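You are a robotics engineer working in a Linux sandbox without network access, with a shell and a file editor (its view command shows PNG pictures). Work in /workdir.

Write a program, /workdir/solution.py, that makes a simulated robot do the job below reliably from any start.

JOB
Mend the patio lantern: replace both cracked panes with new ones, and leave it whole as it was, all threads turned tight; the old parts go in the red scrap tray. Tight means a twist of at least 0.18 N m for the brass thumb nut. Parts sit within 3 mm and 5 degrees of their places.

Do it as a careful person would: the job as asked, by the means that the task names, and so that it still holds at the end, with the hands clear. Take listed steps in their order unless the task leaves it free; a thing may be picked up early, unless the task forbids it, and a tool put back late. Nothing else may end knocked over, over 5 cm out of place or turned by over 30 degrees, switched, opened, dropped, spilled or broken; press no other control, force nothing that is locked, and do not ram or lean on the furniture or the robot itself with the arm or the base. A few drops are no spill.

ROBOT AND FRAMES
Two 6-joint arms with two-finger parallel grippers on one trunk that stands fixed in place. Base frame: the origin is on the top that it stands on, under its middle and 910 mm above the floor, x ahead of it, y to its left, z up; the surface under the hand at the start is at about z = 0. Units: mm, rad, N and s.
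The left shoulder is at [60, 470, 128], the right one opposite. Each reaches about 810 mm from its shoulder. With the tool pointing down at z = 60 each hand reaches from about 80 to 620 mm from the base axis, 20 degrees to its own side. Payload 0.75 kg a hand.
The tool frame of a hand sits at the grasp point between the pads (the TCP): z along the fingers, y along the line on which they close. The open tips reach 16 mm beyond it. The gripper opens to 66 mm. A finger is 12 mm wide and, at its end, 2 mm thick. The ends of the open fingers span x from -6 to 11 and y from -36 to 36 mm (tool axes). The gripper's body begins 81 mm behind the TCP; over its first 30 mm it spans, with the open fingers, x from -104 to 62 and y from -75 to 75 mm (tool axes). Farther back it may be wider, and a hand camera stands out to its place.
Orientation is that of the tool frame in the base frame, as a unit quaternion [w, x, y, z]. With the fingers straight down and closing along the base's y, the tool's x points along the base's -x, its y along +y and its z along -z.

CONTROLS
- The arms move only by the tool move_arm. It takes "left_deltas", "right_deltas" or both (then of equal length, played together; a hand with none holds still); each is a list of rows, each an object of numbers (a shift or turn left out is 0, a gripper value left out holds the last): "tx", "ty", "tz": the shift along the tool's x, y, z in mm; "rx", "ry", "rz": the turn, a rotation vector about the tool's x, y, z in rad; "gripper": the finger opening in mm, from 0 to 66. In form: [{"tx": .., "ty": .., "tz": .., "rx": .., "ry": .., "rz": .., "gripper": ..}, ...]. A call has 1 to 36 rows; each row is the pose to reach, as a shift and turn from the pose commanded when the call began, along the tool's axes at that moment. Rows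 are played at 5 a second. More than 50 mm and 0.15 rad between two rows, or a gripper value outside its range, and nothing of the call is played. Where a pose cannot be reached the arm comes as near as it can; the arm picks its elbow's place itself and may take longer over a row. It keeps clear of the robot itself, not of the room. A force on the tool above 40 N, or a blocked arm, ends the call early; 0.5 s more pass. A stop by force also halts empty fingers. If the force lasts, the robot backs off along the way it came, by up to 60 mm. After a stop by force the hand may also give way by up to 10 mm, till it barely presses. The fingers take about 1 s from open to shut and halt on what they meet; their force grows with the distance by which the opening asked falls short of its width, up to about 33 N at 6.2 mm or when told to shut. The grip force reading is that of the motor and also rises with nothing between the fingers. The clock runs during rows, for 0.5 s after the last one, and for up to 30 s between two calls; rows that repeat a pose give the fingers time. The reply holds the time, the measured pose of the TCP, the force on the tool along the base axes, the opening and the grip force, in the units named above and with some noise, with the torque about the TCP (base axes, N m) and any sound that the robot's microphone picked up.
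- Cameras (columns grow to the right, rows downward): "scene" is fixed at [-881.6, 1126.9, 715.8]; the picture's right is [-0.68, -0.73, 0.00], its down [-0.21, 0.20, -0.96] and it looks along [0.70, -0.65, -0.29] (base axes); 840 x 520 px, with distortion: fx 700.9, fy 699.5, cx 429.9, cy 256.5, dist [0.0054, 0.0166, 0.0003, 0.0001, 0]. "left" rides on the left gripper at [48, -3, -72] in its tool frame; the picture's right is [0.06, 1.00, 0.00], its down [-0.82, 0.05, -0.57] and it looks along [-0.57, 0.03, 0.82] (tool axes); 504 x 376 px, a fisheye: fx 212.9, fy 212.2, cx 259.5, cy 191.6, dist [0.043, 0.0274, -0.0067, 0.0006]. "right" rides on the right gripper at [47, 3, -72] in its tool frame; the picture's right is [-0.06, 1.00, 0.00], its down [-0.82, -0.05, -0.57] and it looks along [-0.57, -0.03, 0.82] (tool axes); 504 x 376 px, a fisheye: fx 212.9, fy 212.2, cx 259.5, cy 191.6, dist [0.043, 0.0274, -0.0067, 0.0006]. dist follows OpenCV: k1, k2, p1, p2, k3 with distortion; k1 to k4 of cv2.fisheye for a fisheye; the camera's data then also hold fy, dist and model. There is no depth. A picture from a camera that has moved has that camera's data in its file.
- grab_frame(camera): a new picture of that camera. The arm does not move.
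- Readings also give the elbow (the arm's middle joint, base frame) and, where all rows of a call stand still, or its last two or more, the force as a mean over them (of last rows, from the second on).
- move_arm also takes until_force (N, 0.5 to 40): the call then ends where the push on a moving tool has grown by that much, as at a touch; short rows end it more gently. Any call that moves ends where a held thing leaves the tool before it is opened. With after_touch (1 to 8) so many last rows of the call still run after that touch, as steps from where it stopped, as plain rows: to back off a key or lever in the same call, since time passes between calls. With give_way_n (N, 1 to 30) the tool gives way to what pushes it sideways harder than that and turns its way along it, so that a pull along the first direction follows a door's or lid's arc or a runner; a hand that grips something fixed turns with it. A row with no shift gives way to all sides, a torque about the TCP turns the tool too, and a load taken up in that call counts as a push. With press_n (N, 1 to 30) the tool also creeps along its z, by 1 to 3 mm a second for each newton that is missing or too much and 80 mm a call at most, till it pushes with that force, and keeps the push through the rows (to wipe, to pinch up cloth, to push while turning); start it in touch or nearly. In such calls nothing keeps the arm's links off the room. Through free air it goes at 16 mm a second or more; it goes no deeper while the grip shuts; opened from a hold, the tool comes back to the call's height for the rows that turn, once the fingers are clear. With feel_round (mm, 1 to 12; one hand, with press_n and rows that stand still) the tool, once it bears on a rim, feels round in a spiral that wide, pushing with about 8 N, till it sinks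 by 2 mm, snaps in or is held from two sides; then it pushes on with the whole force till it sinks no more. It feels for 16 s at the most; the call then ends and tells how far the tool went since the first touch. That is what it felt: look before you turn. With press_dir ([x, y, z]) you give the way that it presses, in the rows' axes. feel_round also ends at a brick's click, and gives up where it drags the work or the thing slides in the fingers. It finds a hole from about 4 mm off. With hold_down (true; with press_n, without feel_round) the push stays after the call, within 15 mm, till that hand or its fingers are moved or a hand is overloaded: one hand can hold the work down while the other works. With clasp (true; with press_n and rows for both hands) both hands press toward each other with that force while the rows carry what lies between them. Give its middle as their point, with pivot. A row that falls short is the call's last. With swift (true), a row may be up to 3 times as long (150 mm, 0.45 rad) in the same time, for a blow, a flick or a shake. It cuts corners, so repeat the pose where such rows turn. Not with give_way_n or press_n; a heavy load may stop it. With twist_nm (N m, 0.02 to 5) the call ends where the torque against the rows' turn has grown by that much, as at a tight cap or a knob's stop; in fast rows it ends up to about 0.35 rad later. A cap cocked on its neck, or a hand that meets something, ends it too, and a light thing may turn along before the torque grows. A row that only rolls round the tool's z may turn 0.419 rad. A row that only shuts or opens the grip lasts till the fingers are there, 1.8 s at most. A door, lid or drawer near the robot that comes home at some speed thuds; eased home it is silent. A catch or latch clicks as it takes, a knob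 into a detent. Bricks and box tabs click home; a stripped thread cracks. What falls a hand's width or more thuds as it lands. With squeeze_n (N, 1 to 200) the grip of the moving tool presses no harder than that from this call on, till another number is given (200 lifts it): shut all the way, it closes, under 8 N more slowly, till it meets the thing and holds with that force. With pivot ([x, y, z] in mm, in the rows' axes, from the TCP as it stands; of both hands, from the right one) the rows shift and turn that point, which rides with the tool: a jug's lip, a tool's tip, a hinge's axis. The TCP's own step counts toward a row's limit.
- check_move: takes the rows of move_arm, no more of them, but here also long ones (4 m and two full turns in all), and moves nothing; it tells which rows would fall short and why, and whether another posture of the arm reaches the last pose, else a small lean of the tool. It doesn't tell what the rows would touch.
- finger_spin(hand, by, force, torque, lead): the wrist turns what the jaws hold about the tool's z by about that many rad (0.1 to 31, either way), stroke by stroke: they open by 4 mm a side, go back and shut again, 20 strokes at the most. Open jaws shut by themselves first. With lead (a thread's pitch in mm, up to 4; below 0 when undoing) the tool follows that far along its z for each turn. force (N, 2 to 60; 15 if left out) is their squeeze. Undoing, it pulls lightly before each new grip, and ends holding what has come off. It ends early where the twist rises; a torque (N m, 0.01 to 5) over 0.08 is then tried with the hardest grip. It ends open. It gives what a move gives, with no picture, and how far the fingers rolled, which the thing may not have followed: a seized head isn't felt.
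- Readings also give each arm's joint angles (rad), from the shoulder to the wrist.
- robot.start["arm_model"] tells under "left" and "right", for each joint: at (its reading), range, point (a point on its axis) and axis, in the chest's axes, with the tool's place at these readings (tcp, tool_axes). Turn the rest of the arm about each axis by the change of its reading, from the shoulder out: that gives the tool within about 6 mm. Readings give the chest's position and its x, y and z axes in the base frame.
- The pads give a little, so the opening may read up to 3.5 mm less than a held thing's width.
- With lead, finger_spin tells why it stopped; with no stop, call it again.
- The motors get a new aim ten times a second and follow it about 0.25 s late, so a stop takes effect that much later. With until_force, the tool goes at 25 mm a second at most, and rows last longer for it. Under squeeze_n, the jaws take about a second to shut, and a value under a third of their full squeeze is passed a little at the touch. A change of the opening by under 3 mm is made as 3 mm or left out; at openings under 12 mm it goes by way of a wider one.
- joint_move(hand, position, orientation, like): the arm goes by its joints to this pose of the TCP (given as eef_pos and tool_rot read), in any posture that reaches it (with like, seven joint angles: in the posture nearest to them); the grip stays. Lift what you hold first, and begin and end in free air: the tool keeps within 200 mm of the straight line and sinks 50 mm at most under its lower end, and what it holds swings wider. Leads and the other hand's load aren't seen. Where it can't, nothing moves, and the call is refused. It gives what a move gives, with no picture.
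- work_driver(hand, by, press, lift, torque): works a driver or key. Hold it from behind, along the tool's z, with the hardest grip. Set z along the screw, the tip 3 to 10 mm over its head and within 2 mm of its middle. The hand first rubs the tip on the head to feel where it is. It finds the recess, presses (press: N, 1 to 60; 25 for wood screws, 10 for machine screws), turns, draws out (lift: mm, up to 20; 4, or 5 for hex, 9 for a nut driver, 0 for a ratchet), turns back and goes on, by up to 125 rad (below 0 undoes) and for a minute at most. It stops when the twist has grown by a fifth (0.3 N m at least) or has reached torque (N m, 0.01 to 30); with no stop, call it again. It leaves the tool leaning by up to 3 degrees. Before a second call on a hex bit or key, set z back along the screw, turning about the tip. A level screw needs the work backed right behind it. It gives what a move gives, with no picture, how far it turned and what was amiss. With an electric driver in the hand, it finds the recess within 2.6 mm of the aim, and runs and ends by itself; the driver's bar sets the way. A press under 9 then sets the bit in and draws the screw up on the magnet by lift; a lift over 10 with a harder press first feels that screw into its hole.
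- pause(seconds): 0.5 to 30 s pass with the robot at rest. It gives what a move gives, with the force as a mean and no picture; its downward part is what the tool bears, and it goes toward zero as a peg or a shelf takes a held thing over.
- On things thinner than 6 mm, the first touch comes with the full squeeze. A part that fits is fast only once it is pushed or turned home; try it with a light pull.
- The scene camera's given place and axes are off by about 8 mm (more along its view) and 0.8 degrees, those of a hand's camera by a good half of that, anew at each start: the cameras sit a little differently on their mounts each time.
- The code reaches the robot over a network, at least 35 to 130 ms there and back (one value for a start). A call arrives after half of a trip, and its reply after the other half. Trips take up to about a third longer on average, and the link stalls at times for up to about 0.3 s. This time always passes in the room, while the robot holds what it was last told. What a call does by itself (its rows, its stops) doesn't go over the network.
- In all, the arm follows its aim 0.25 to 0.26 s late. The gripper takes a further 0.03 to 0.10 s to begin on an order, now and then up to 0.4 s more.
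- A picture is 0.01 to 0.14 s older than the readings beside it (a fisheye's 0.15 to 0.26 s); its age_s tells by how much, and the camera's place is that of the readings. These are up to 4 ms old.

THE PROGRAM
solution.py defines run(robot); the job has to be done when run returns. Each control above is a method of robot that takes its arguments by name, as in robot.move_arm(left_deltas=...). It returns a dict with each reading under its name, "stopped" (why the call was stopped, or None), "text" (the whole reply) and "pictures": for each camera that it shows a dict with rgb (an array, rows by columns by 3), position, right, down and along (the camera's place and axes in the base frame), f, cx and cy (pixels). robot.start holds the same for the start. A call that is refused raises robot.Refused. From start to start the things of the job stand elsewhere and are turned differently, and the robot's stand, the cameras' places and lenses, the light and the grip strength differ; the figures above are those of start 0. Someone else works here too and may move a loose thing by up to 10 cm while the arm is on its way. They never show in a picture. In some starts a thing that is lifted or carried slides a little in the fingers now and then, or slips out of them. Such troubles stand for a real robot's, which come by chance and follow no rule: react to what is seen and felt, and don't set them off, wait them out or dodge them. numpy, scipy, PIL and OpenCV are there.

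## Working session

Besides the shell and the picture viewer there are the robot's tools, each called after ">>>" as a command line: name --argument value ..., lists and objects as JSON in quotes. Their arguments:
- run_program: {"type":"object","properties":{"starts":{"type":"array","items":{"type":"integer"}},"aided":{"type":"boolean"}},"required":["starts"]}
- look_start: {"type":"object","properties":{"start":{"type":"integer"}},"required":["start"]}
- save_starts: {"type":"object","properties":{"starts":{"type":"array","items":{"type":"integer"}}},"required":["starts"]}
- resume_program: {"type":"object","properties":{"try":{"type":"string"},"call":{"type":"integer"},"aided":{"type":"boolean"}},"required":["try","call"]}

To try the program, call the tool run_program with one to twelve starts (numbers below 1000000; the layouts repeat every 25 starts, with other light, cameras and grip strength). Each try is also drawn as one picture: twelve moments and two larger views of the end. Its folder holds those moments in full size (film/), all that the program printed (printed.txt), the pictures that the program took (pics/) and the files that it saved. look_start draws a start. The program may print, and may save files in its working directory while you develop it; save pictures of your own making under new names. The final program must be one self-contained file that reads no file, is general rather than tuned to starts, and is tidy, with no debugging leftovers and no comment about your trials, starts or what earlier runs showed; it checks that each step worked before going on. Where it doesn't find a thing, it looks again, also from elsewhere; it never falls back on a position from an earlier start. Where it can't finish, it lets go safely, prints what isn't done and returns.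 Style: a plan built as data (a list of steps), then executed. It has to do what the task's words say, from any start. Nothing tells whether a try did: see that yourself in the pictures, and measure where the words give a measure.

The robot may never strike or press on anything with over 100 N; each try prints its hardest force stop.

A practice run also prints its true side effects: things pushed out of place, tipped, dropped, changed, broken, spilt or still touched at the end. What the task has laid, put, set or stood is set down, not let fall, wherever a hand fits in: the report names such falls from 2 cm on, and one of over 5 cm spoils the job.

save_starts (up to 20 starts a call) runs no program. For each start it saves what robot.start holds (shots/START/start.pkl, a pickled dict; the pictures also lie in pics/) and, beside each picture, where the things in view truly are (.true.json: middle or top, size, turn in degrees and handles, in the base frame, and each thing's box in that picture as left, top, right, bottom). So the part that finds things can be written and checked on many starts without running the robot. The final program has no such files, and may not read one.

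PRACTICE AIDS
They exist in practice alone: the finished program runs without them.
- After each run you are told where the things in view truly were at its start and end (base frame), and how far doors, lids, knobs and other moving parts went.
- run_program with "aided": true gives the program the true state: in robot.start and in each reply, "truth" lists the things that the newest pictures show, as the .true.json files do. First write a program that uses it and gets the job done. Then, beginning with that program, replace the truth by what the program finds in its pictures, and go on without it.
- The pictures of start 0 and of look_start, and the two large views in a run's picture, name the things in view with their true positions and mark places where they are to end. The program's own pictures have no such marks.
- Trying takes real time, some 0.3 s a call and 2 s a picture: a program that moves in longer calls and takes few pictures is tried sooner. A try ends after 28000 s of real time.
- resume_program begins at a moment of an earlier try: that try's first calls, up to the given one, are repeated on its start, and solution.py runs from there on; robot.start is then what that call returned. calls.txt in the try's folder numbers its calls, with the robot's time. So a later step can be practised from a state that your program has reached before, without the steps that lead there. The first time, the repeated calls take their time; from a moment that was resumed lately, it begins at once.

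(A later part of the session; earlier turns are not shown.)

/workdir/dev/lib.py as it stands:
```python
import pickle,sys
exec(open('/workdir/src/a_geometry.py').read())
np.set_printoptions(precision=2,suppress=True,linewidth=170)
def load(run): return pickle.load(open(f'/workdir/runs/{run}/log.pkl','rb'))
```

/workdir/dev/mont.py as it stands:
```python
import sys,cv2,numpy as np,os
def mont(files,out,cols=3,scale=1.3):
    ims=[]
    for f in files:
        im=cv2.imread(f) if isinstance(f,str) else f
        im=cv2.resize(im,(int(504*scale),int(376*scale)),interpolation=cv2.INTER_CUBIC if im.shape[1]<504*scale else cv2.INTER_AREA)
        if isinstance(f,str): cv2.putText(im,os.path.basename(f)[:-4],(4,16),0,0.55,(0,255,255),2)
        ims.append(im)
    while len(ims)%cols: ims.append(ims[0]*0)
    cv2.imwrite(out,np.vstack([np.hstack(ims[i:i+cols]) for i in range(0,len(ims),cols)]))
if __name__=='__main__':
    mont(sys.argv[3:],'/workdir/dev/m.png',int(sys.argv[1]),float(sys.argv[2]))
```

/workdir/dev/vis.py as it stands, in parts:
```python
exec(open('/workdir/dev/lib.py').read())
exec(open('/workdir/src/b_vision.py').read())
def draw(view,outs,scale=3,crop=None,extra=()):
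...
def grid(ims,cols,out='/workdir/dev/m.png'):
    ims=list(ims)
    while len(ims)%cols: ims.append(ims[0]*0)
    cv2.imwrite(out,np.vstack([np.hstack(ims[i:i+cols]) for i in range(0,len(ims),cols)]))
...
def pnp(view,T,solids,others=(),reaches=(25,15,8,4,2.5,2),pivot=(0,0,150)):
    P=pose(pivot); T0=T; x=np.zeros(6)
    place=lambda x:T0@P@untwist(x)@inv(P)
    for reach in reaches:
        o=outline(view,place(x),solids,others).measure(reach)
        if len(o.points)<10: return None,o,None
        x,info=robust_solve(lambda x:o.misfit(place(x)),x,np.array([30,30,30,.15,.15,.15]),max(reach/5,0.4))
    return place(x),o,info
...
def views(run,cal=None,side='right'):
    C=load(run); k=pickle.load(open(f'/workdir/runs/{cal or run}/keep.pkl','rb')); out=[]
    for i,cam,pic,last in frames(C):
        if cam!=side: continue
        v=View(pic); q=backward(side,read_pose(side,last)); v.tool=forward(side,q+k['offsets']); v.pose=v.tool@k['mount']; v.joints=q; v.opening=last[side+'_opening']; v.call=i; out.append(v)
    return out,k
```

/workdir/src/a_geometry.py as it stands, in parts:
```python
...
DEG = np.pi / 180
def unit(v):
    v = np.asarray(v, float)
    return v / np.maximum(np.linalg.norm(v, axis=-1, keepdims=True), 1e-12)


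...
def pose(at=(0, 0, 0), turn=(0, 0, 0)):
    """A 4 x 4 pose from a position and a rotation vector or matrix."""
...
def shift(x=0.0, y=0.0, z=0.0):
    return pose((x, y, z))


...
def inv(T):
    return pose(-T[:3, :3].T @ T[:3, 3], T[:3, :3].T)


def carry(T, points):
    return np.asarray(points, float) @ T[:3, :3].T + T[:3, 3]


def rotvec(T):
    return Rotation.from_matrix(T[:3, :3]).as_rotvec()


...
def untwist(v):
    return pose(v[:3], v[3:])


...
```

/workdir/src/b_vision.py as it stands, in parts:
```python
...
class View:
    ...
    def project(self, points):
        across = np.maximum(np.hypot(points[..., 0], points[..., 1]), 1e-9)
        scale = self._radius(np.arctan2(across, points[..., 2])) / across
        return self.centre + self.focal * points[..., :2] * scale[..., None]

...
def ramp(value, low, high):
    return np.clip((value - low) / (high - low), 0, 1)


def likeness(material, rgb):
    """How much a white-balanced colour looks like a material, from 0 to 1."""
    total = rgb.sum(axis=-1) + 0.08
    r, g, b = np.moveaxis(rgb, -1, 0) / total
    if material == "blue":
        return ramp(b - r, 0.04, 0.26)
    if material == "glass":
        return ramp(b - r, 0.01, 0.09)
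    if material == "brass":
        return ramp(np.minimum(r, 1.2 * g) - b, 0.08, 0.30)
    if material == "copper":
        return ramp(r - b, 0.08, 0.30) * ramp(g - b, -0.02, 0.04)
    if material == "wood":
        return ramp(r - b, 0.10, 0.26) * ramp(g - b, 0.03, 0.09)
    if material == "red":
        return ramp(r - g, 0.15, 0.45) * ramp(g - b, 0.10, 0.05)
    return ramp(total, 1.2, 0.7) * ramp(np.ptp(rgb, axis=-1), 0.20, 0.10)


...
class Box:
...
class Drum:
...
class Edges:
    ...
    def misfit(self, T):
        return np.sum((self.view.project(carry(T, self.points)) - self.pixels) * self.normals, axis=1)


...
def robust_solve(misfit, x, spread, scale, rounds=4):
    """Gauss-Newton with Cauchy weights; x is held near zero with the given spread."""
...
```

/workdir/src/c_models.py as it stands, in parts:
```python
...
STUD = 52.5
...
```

View /workdir/runs/017_start8/film.png

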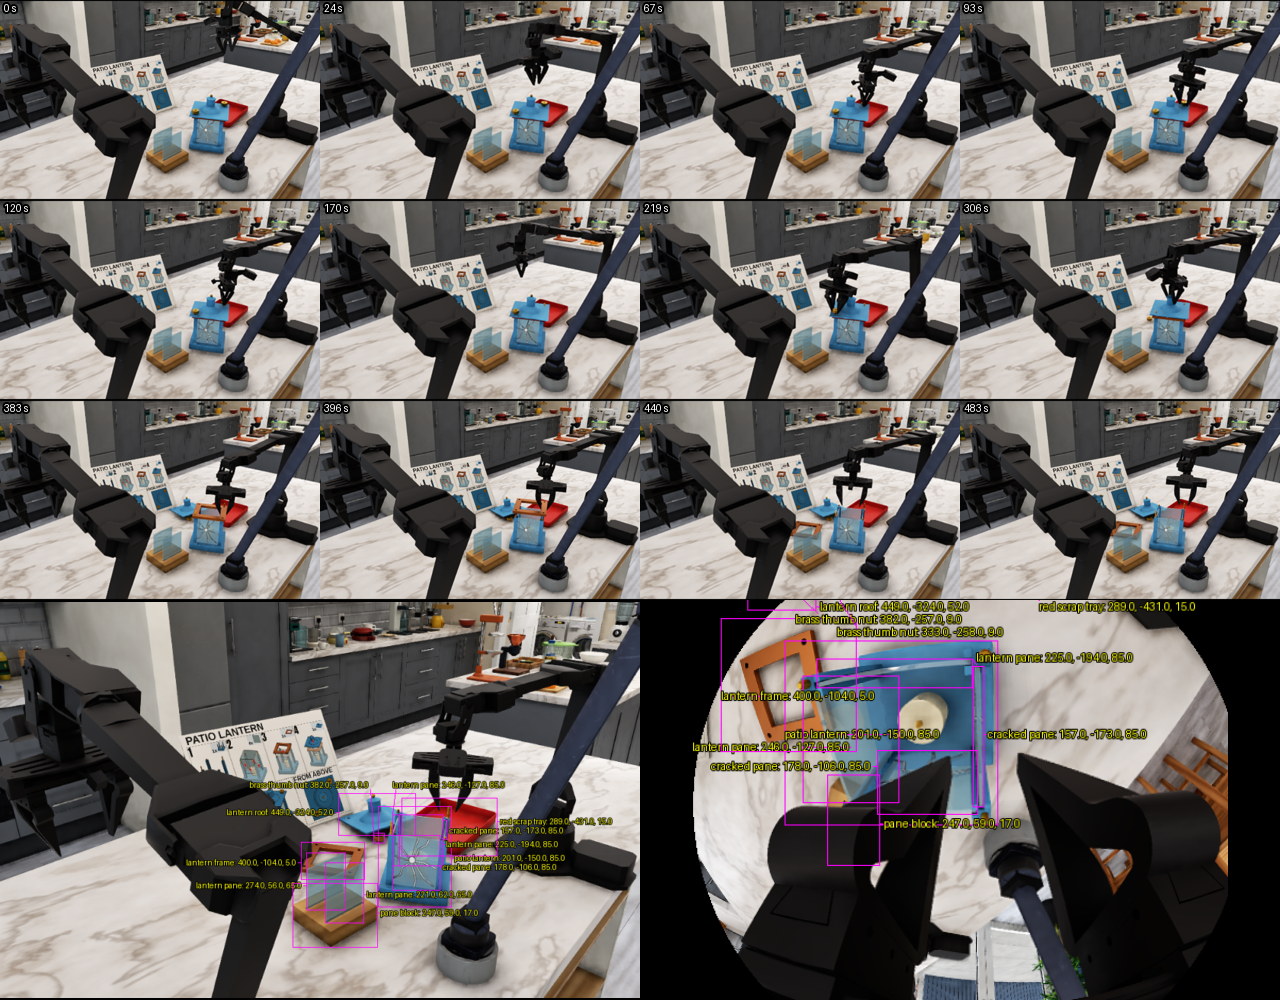

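```bash
cd /workdir && cat runs/017_start8/out.txt | cut -c1-220 | tail -70; tail -5 runs/017_start8/calls.txt | cut -c1-200; ls runs/017_start8 runs/017_start8/pics | head -60
```

```text
frame t 382.9 p [ 154.92 -173.81  154.29] err [-0.17  0.06  0.29] [-0.29 -0.01 -0.16] F [-1.0, 0.1, 0.5] [-0.01, 0.13, 0.02] open 21.3 33.2
up t 385.7 p [ 154.83 -174.73  155.17] err [-0.25 -0.86 -1.83] [-0.34  0.32 -0.14] F [-0.2, 1.5, 0.4] [-0.17, 0.09, 0.03] open 21.3 33.7
     truth lantern frame [202.0, -151.0, 149.0] -152.0 0
up t 388.9 p [ 154.95 -174.33  158.48] err [-0.13 -0.45 -1.52] [-0.51 -0.13 -0.01] F [0.6, 0.4, -2.6] [-0.11, 0.07, 0.0] open 21.3 33.7
     truth lantern frame [202.0, -150.0, 152.0] -152.0 0
up t 392.3 p [ 154.55 -174.53  163.96] err [-0.53 -0.66 -2.04] [-0.56  0.21 -0.03] F [0.3, 1.7, -2.4] [-0.15, 0.08, -0.01] open 21.3 32.9
     truth lantern frame [202.0, -150.0, 157.0] -152.0 0
up t 396.4 p [ 154.74 -174.7   176.41] err [-0.35 -0.82 -2.59] [-0.36  0.12  0.  ] F [0.4, 0.0, -2.0] [-0.14, 0.09, -0.01] open 21.3 33.4
     truth lantern frame [202.0, -151.0, 170.0] -152.0 0
up t 401.1 p [ 154.88 -174.34  201.49] err [-0.2  -0.47 -2.51] [-0.41  0.07 -0.02] F [-0.6, 0.9, -2.1] [-0.15, 0.11, 0.02] open 21.3 32.8
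     truth lantern frame [202.0, -150.0, 195.0] -152.0 0
place -20 t 411.6 p [ 353.05 -134.97   19.18] err [-0.57 -0.38 -1.82] [-0.36  0.33 -0.16] F [1.8, 1.4, 0.6] [-0.16, 0.19, 0.01] open 21.3 33.1
     truth lantern frame [399.0, -105.0, 13.0] -152.0 0
place -24 t 412.7 p [ 352.85 -134.74   16.42] err [-0.76 -0.15 -0.58] [0.02 0.06 0.31] F [2.6, 3.1, 0.2] [-0.2, 0.12, 0.01] open 21.3 33.2
     truth lantern frame [398.0, -105.0, 11.0] -152.0 0
place -26 t 413.8 p [ 353.82 -134.23   14.87] err [ 0.2   0.36 -0.13] [ 0.12 -0.17 -0.22] F [-2.0, -1.3, 2.5] [-0.22, 0.26, -0.02] open 21.3 33.1
     truth lantern frame [400.0, -105.0, 9.0] -152.0 0
place -28 t 414.8 p [ 353.92 -134.16   14.75] err [0.31 0.43 1.75] [ 0.06 -0.27 -0.12] F [0.8, 0.2, 8.7] [-0.34, 0.28, -0.02] open 21.3 33.0
     truth lantern frame [400.0, -104.0, 9.0] -152.0 0
259 477.9 s move_arm
260 479.8 s move_arm
261 481.0 s pause
262 481.1 s grab_frame
263 483.0 s move_arm
runs/017_start8:
calls.txt
film
film.png
log.pkl
out.txt
pics
printed.txt
solution.py

runs/017_start8/pics:
227_right.json
227_right.png
231_right.json
231_right.png
234_right.json
234_right.png
238_right.json
238_right.png
240_scene.json
240_scene.png
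242_right.json
242_right.png
244_scene.json
244_scene.png
246_right.json
246_right.png
248_scene.json
248_scene.png
250_right.json
250_right.png
252_scene.json
252_scene.png
254_right.json
254_right.png
256_scene.json
256_scene.png
258_right.json
258_right.png
261_right.json
261_right.png
264_scene.json
264_scene.png
266_scene.json
266_scene.png
268_scene.json
268_scene.png
270_scene.json
270_scene.png
274_right.json
274_right.png
278_right.json
278_right.png
283_right.json
283_right.png
286_right.json
286_right.png
289_right.json
289_right.png
292_right.json
```

```bash
cd /workdir && ls runs/017_start8/pics | grep png | tail -14; python3 dev/mont.py 3 1.0 runs/017_start8/pics/{278,283,286,289,292,295}_right.png 2>&1 | tail -1; python3 -c "
import pickle,numpy as np
L=pickle.load(open('dev/L.pkl','rb'))
print(type(L)); 
for k in (L if isinstance(L,dict) else range(len(L))): print(k,L[k])
" | cut -c1-260
```

```text
258_right.png
261_right.png
264_scene.png
266_scene.png
268_scene.png
270_scene.png
274_right.png
278_right.png
283_right.png
286_right.png
289_right.png
292_right.png
298_right.png
303_right.png
AttributeError: 'NoneType' object has no attribute 'shape'
<class 'dict'>
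0 {'lantern': [167.0, 38.0, -136.0], 'block': [269.0, 254.0, -89.0], 'tray': [267.0, -231.0, -76.0], 'leaflet': [685.0, 174.0, -82.0], 'left': [301.0, 187.4, 304.0], 'right': [279.4, -79.3, 303.6]}
1 {'lantern': [159.0, -4.0, 84.0], 'block': [201.0, -208.0, 88.0], 'tray': [235.0, 238.0, 100.0], 'leaflet': None, 'left': [264.4, 119.9, 304.3], 'right': [266.2, -116.0, 303.7]}
2 {'lantern': [219.0, -54.0, -19.0], 'block': [272.0, -252.0, 87.0], 'tray': [257.0, 259.0, 79.0], 'leaflet': None, 'left': [281.6, 70.7, 303.3], 'right': [277.4, -221.0, 304.8]}
3 {'lantern': [299.0, 124.0, 56.0], 'block': None, 'tray': [258.0, 392.0, 54.0], 'leaflet': None, 'left': [305.9, 286.3, 304.8], 'right': [300.6, -469.9, 326.6]}
4 {'lantern': [358.0, -36.0, 115.0], 'block': [213.0, -245.0, 90.0], 'tray': [177.0, 232.0, 92.0], 'leaflet': None, 'left': [271.5, 102.9, 303.6], 'right': [269.5, -107.4, 303.4]}
5 {'lantern': [286.0, 75.0, 23.0], 'block': [280.0, -193.0, 74.0], 'tray': [316.0, 352.0, 101.0], 'leaflet': None, 'left': [284.4, 211.6, 304.4], 'right': [285.5, -55.3, 302.4]}
6 {'lantern': [159.0, -72.0, -4.0], 'block': [207.0, -312.0, 92.0], 'tray': [206.0, 174.0, 117.0], 'leaflet': None, 'left': [300.4, 469.8, 325.9], 'right': [312.8, -278.6, 304.9]}
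7 {'lantern': [76.0, 163.0, -59.0], 'block': [257.0, 359.0, -71.0], 'tray': None, 'leaflet': None, 'left': [326.7, 458.4, 341.5], 'right': [300.9, -469.7, 326.5]}
8 {'lantern': [202.0, -149.0, -152.0], 'block': None, 'tray': [289.0, -431.0, -85.0], 'leaflet': None, 'left': [300.6, 470.6, 326.4], 'right': [256.1, -331.6, 367.5]}
9 {'lantern': [259.0, -8.0, 1.0], 'block': [181.0, -215.0, 87.0], 'tray': [268.0, 256.0, 119.0], 'leaflet': None, 'left': [274.0, 97.2, 303.2], 'right': [270.8, -104.8, 303.2]}
10 {'lantern': [173.0, 4.0, 102.0], 'block': [215.0, -222.0, 110.0], 'tray': [241.0, 268.0, 61.0], 'leaflet': None, 'left': [309.9, 172.4, 304.2], 'right': [270.6, -105.0, 303.4]}
11 {'lantern': [106.0, 166.0, -124.0], 'block': [247.0, 373.0, -99.0], 'tray': None, 'leaflet': None, 'left': [298.5, 330.3, 346.4], 'right': [300.4, -470.3, 326.2]}
12 {'lantern': [233.0, -57.0, 27.0], 'block': [231.0, -279.0, 71.0], 'tray': [216.0, 200.0, 71.0], 'leaflet': None, 'left': [300.2, 469.7, 326.1], 'right': [305.8, -179.1, 304.7]}
13 {'lantern': [192.0, -18.0, 59.0], 'block': [293.0, -218.0, 118.0], 'tray': [303.0, 216.0, 91.0], 'leaflet': None, 'left': [271.9, 102.4, 303.5], 'right': [257.8, -133.7, 304.2]}
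14 {'lantern': [156.0, 52.0, -72.0], 'block': [243.0, 264.0, -68.0], 'tray': [274.0, -200.0, -67.0], 'leaflet': None, 'left': [289.4, 204.4, 304.7], 'right': [284.4, -58.6, 302.6]}
15 {'lantern': [287.0, 113.0, 91.0], 'block': None, 'tray': [256.0, 338.0, 82.0], 'leaflet': None, 'left': [314.4, 276.3, 304.7], 'right': [300.6, -470.4, 326.1]}
16 {'lantern': [198.0, -3.0, 64.0], 'block': [198.0, -244.0, 85.0], 'tray': [188.0, 245.0, 90.0], 'leaflet': None, 'left': [310.6, 171.3, 304.5], 'right': [262.7, -123.1, 304.3]}
17 {'lantern': [191.0, -31.0, 1.0], 'block': [258.0, -285.0, 101.0], 'tray': [279.0, 214.0, 90.0], 'leaflet': None, 'left': [277.1, 87.0, 303.9], 'right': [257.1, -134.3, 329.1]}
18 {'lantern': [75.0, 234.0, -138.0], 'block': [253.0, 464.0, -88.0], 'tray': None, 'leaflet': None, 'left': [320.5, 453.3, 305.9], 'right': [300.7, -469.8, 325.9]}
19 {'lantern': [185.0, -18.0, 42.0], 'block': [235.0, -280.0, 63.0], 'tray': [294.0, 260.0, 121.0], 'leaflet': None, 'left': [269.5, 107.5, 303.2], 'right': [311.8, -167.6, 304.0]}
20 {'lantern': [153.0, -75.0, 114.0], 'block': [183.0, -324.0, 82.0], 'tray': [203.0, 217.0, 61.0], 'leaflet': None, 'left': [300.3, 470.3, 326.7], 'right': [300.2, -470.4, 325.6]}
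21 {'lantern': [226.0, 47.0, -173.0], 'block': [265.0, 270.0, -108.0], 'tray': [295.0, -204.0, -58.0], 'leaflet': None, 'left': [301.1, 187.2, 304.4], 'right': [282.0, -69.2, 303.5]}
22 {'lantern': [220.0, -55.0, 92.0], 'block': [225.0, -339.0, 58.0], 'tray': [220.0, 202.0, 57.0], 'leaflet': None, 'left': [281.3, 74.8, 303.2], 'right': [294.5, -196.7, 304.7]}
23 {'lantern': [229.0, 9.0, 74.0], 'block': [197.0, -214.0, 90.0], 'tray': [264.0, 302.0, 79.0], 'leaflet': None, 'left': [264.2, 121.6, 304.3], 'right': [278.4, -80.9, 303.9]}
24 {'lantern': [219.0, -52.0, 67.0], 'block': [261.0, -283.0, 92.0], 'tray': [225.0, 210.0, 113.0], 'leaflet': None, 'left': [276.9, 86.8, 304.0], 'right': [294.8, -196.8, 327.7]}
```

View /workdir/start0/pics/000_scene.png

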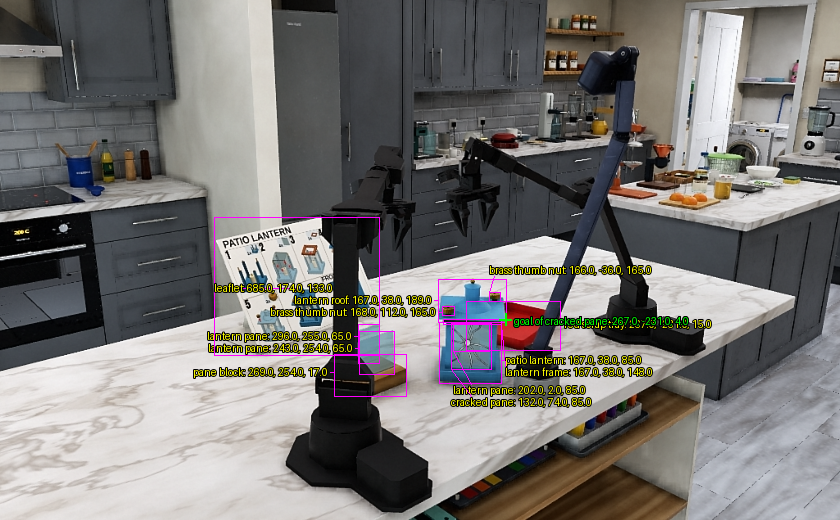

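```bash
cd /workdir && python3 dev/mont.py 3 1.25 runs/017_start8/pics/{278,283,286,289,298,303}_right.png
```

```text
(no output)
```

View /workdir/dev/m.png

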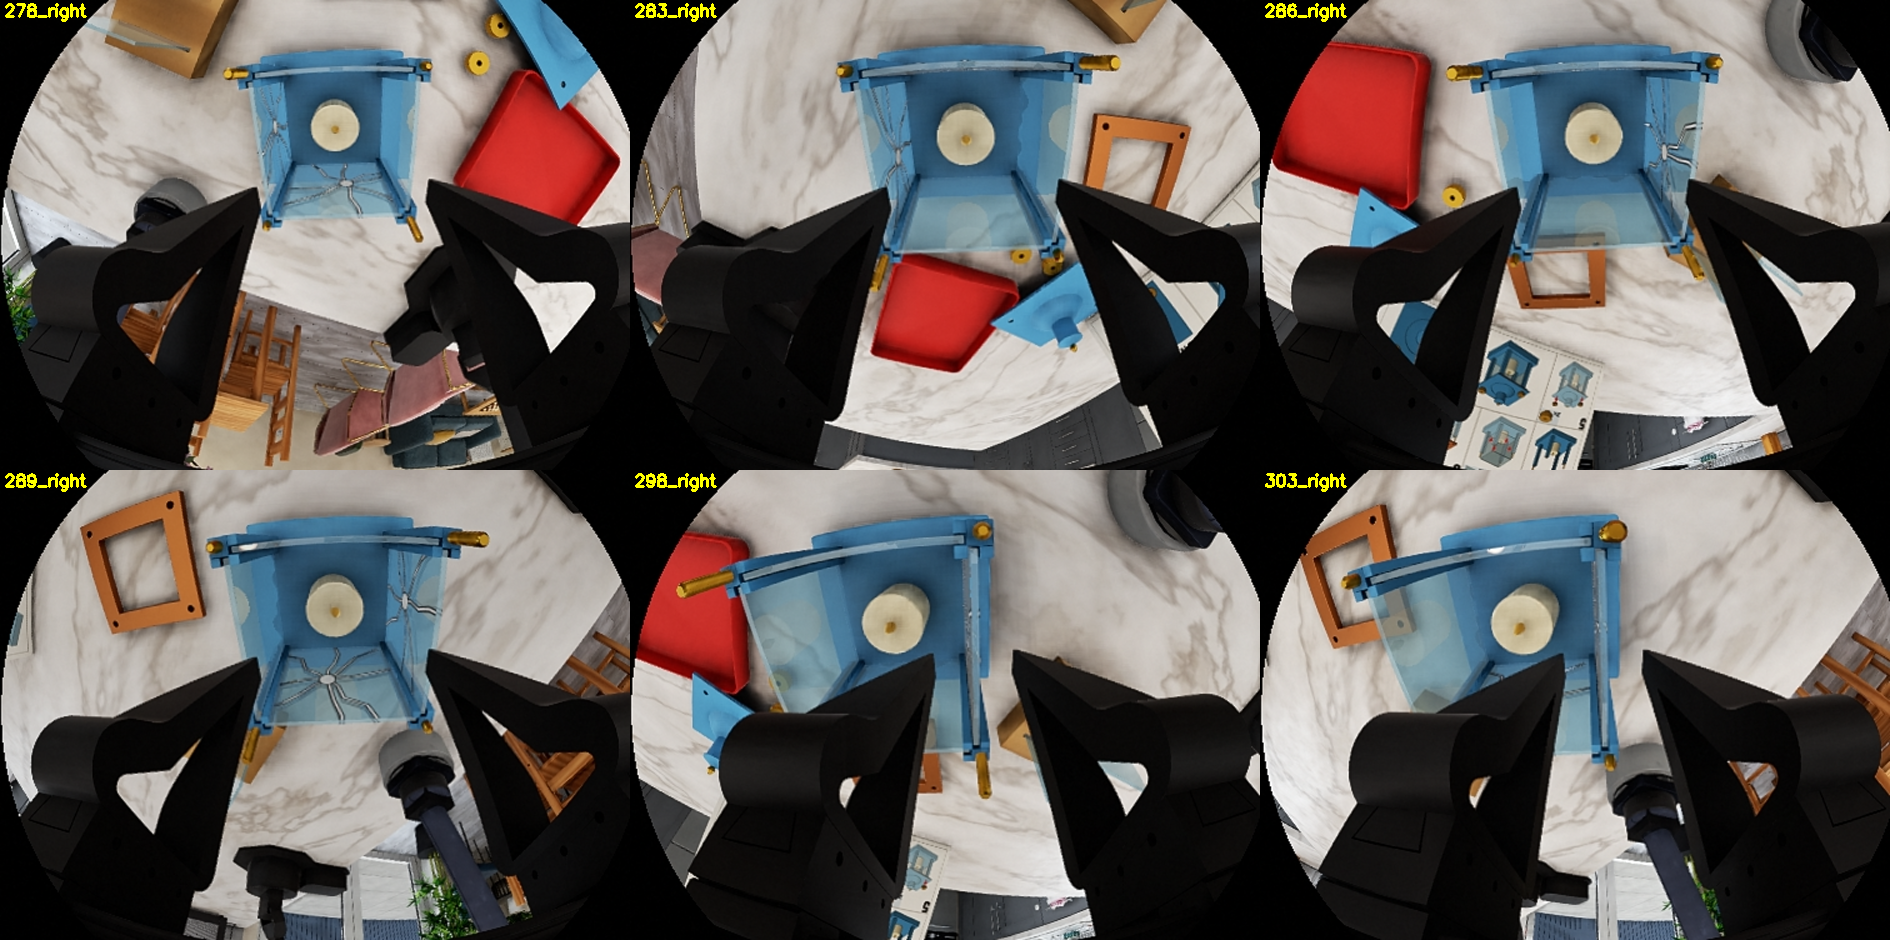

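```bash
cd /workdir && cat > dev/t12.py <<'EOF'
exec(open('/workdir/dev/vis.py').read())
V,k=views('017_start8','016_start8'); L=shift(-0.5,-0.3,0)@k['L']
V=[v for v in V if v.call>=50]
print([v.call for v in V])
def model(rs=3,zt=170,rp=3,zp=147,rt=1.9,zpt=151,rc=19,zc=70):
    M=[Box("blue", (-70, -70, 0), (70, 70, 28), 2),Drum('wax',(0,0),rc,28,zc,traced=False)]
    for sx in (1,-1):
        for sy in (1,-1):
            lo=np.minimum([43*sx,43*sy],[57*sx,57*sy]); hi=np.maximum([43*sx,43*sy],[57*sx,57*sy])
            M.append(Box('blue',(*lo,28),(*hi,143),traced=False))
            if sx==sy: M.append(Drum('brass',(sx*STUD,sy*STUD),rs,143,zt))
            else: M.append(Drum('brass',(sx*STUD,sy*STUD),rp,143,zp))
    return M
ims=[]
for v in V:
    M,o,info=pnp(v,inv(v.pose)@L,model(),reaches=(8,4,2.5,2,2))
    N=v.pose@M; print(v.call,carry(N,(0,0,143))-carry(L,(0,0,143)),rotvec(N@inv(L))/DEG,len(o.points),o.wanted,np.std(o.misfit(M)).round(2),np.sqrt(np.diag(np.linalg.inv(info)))*[1,1,1,57,57,57])
    ims.append(draw(v,[(o,M)],3,(110,20,400,290)))
grid(ims[1:7],3)
EOF
python3 dev/t12.py
```

```text
[50, 54, 57, 60, 63, 68, 73]
50 [-0.73  0.77  1.86] [-0.47 -0.14 -0.63] 141 190 0.69 [0.1  0.12 0.32 0.2  0.07 0.07]
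54 [-1.04  0.34  1.12] [-0.49 -0.19 -0.51] 161 200 0.54 [0.11 0.07 0.21 0.05 0.15 0.05]
57 [-0.53  0.78  0.03] [-0.63 -0.51 -0.64] 188 212 0.61 [0.06 0.1  0.22 0.12 0.05 0.05]
60 [-0.63  0.8   1.73] [-0.21 -0.26 -0.46] 169 207 0.75 [0.1  0.06 0.2  0.05 0.15 0.05]
63 [-1.04  0.66  1.65] [-0.45 -0.27 -0.52] 156 206 0.82 [0.06 0.1  0.21 0.13 0.05 0.05]
68 [ 0.    1.36 -0.34] [-0.5  -0.53 -0.51] 211 215 0.47 [0.05 0.07 0.14 0.05 0.04 0.04]
73 [-0.99  1.86  1.17] [-0.25 -0.37 -0.56] 171 160 0.54 [0.08 0.06 0.17 0.04 0.05 0.06]
```

View /workdir/dev/m.png

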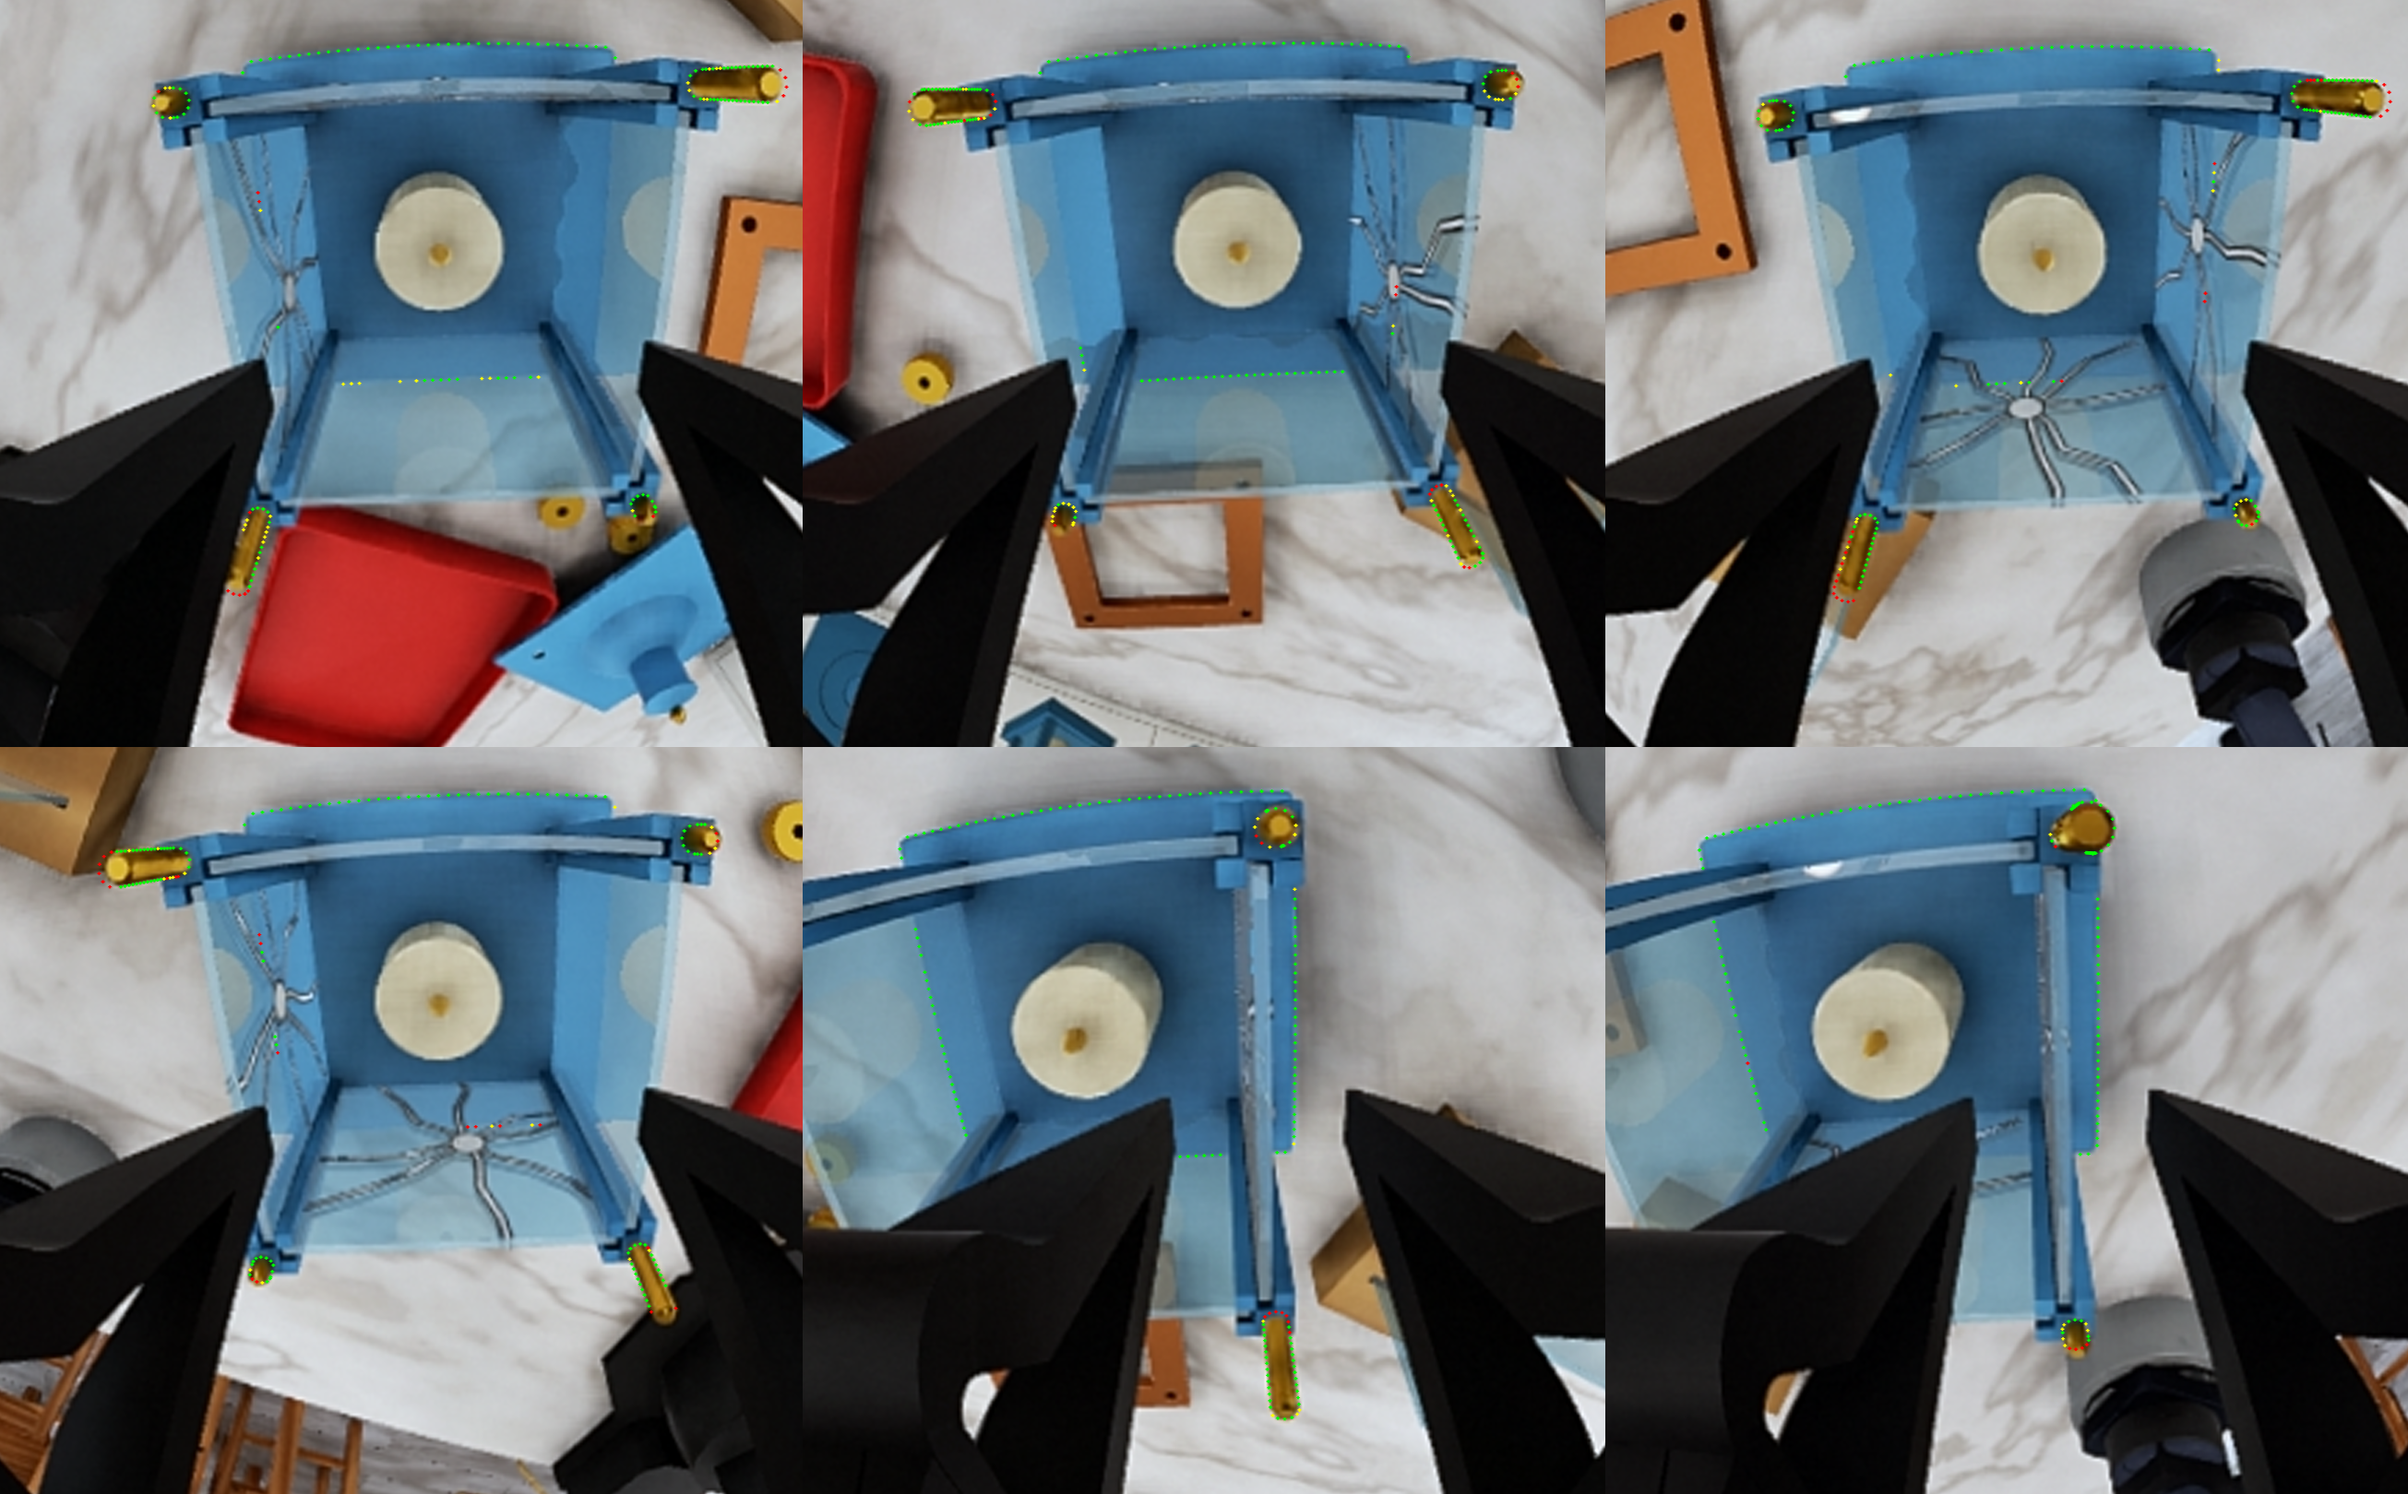

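```bash
cd /workdir && python3 - <<'EOF'
import re
s=open('src/b_vision.py').read()
s=s.replace('''    if material == "red":''','''    if material == "wax":
        return ramp(r - b, -0.12, 0.02)
    if material == "red":''')
open('src/b_vision.py','w').write(s)
EOF
cat > dev/t12.py <<'EOF'
exec(open('/workdir/dev/vis.py').read())
V,k=views('017_start8','016_start8'); L=shift(-0.5,-0.3,0)@k['L']
V=[v for v in V if v.call>=50]
p=dict(rs=3,zs=166.5,rt=1.8,zt=170,zp=148,rq=1.8,zq=151,rc=20,zc=62,st=52.5,half=70)
def model(rs,zs,rt,zt,zp,rq,zq,rc,zc,st,half):
    M=[Box("blue", (-half, -half, 0), (half, half, 28), 2),Drum('wax',(0,0),rc,28,zc)]
    for sx in (1,-1):
        for sy in (1,-1):
            lo=np.minimum([43*sx,43*sy],[57*sx,57*sy]); hi=np.maximum([43*sx,43*sy],[57*sx,57*sy])
            M.append(Box('blue',(*lo,28),(*hi,143),traced=False)); c=(sx*st,sy*st)
            if sx==sy: M+=[Drum('brass',c,rs,143,zs),Drum('brass',c,rt,zt-0.1,zt)]
            else: M+=[Drum('brass',c,rs,143,zp),Drum('brass',c,rq,zq-0.1,zq)]
    return M
Ms=[inv(v.pose)@L for v in V]
names=['rs','zs','rt','zt','zp','rq','zq','rc','zc']
for it in range(7):
    O=[]
    for i,v in enumerate(V):
        Ms[i],o,info=pnp(v,Ms[i],model(**p),reaches=(8,4,2.5) if it<3 else (2.5,2)); O.append(o)
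    # derivative of the points by the parameters
    def moved(o,x):
        P=o.points.copy(); br=o.materials=='brass'; wx=o.materials=='wax'
        c=np.sign(P[:,:2])*p['st']*br[:,None]; rad=np.c_[unit(P[:,:2]-c),0*P[:,2]]; r=np.linalg.norm(P[:,:2]-c,axis=1); long=P[:,0]*P[:,1]>0
        big=br&(r>2.4); tip=br&~big
        D=[rad*big[:,None],Z*(big&long&(abs(P[:,2]-p['zs'])<.01))[:,None],rad*(tip&long)[:,None],Z*(tip&long)[:,None],Z*(big&~long&(abs(P[:,2]-p['zp'])<.01))[:,None],rad*(tip&~long)[:,None],Z*(tip&~long)[:,None],rad*wx[:,None],Z*(wx&(abs(P[:,2]-p['zc'])<.01))[:,None]]
        return P+sum(d*a for d,a in zip(D,x))
    Pv=shift(0,0,150)
    def res(x): return np.concatenate([np.sum((o.view.project(carry(M@Pv@untwist(x[9+6*i:15+6*i])@inv(Pv),moved(o,x[:9])))-o.pixels)*o.normals,1) for i,(o,M) in enumerate(zip(O,Ms))])
    x,info=robust_solve(res,np.zeros(9+6*len(V)),np.r_[[1,2,.3,2,2,.3,2,5,10],[5,5,5,.05,.05,.05]*len(V)],0.6)
    for n,d in zip(names,x): p[n]+=d
    print({k:round(float(v),2) for k,v in p.items()},np.median(abs(res(x))).round(3))
ims=[]
for v,M,o in zip(V,Ms,O):
    N=v.pose@M; print(v.call,carry(N,(0,0,143))-carry(L,(0,0,143)),rotvec(N@inv(L))/DEG,len(o.points),o.wanted,np.std(o.misfit(M)).round(2))
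    ims.append(draw(v,[(o,M)],2.4,(110,20,400,290)))
grid([ims[3],ims[6]],2)
EOF
python3 dev/t12.py
```

```text
{'rs': 2.9, 'zs': 167.95, 'rt': 2.15, 'zt': 169.59, 'zp': 148.58, 'rq': 1.99, 'zq': 150.41, 'rc': 21.03, 'zc': 72.06, 'st': 52.5, 'half': 70.0} 0.271
{'rs': 2.9, 'zs': 168.37, 'rt': 2.34, 'zt': 169.38, 'zp': 148.9, 'rq': 2.23, 'zq': 150.04, 'rc': 21.06, 'zc': 72.93, 'st': 52.5, 'half': 70.0} 0.234
{'rs': 2.9, 'zs': 168.57, 'rt': 2.72, 'zt': 168.91, 'zp': 148.98, 'rq': 2.29, 'zq': 149.96, 'rc': 21.06, 'zc': 72.95, 'st': 52.5, 'half': 70.0} 0.214
{'rs': 2.91, 'zs': 168.61, 'rt': 2.72, 'zt': 168.91, 'zp': 148.95, 'rq': 2.37, 'zq': 149.83, 'rc': 21.06, 'zc': 72.98, 'st': 52.5, 'half': 70.0} 0.219
{'rs': 2.92, 'zs': 168.61, 'rt': 2.72, 'zt': 168.91, 'zp': 148.95, 'rq': 2.6, 'zq': 149.49, 'rc': 21.06, 'zc': 72.97, 'st': 52.5, 'half': 70.0} 0.215
{'rs': 2.93, 'zs': 168.58, 'rt': 2.72, 'zt': 168.91, 'zp': 148.95, 'rq': 2.6, 'zq': 149.49, 'rc': 21.06, 'zc': 73.0, 'st': 52.5, 'half': 70.0} 0.221
{'rs': 2.93, 'zs': 168.57, 'rt': 2.72, 'zt': 168.91, 'zp': 148.93, 'rq': 2.6, 'zq': 149.49, 'rc': 21.06, 'zc': 72.98, 'st': 52.5, 'half': 70.0} 0.219
50 [-0.66  0.66  0.74] [-0.23 -0.07 -0.7 ] 208 255 0.56
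54 [-0.93  0.46  0.88] [-0.53 -0.15 -0.56] 225 266 0.41
57 [-0.6   0.63  0.53] [-0.51 -0.51 -0.54] 258 286 0.59
60 [-0.75  0.65  1.1 ] [-0.05 -0.55 -0.53] 251 285 0.56
63 [-1.02  0.6   1.  ] [-0.23 -0.2  -0.56] 227 278 0.62
68 [0.02 1.34 0.94] [-0.43 -0.55 -0.5 ] 290 289 0.37
73 [-1.04  1.83  1.25] [-0.21 -0.41 -0.56] 261 245 0.41
```

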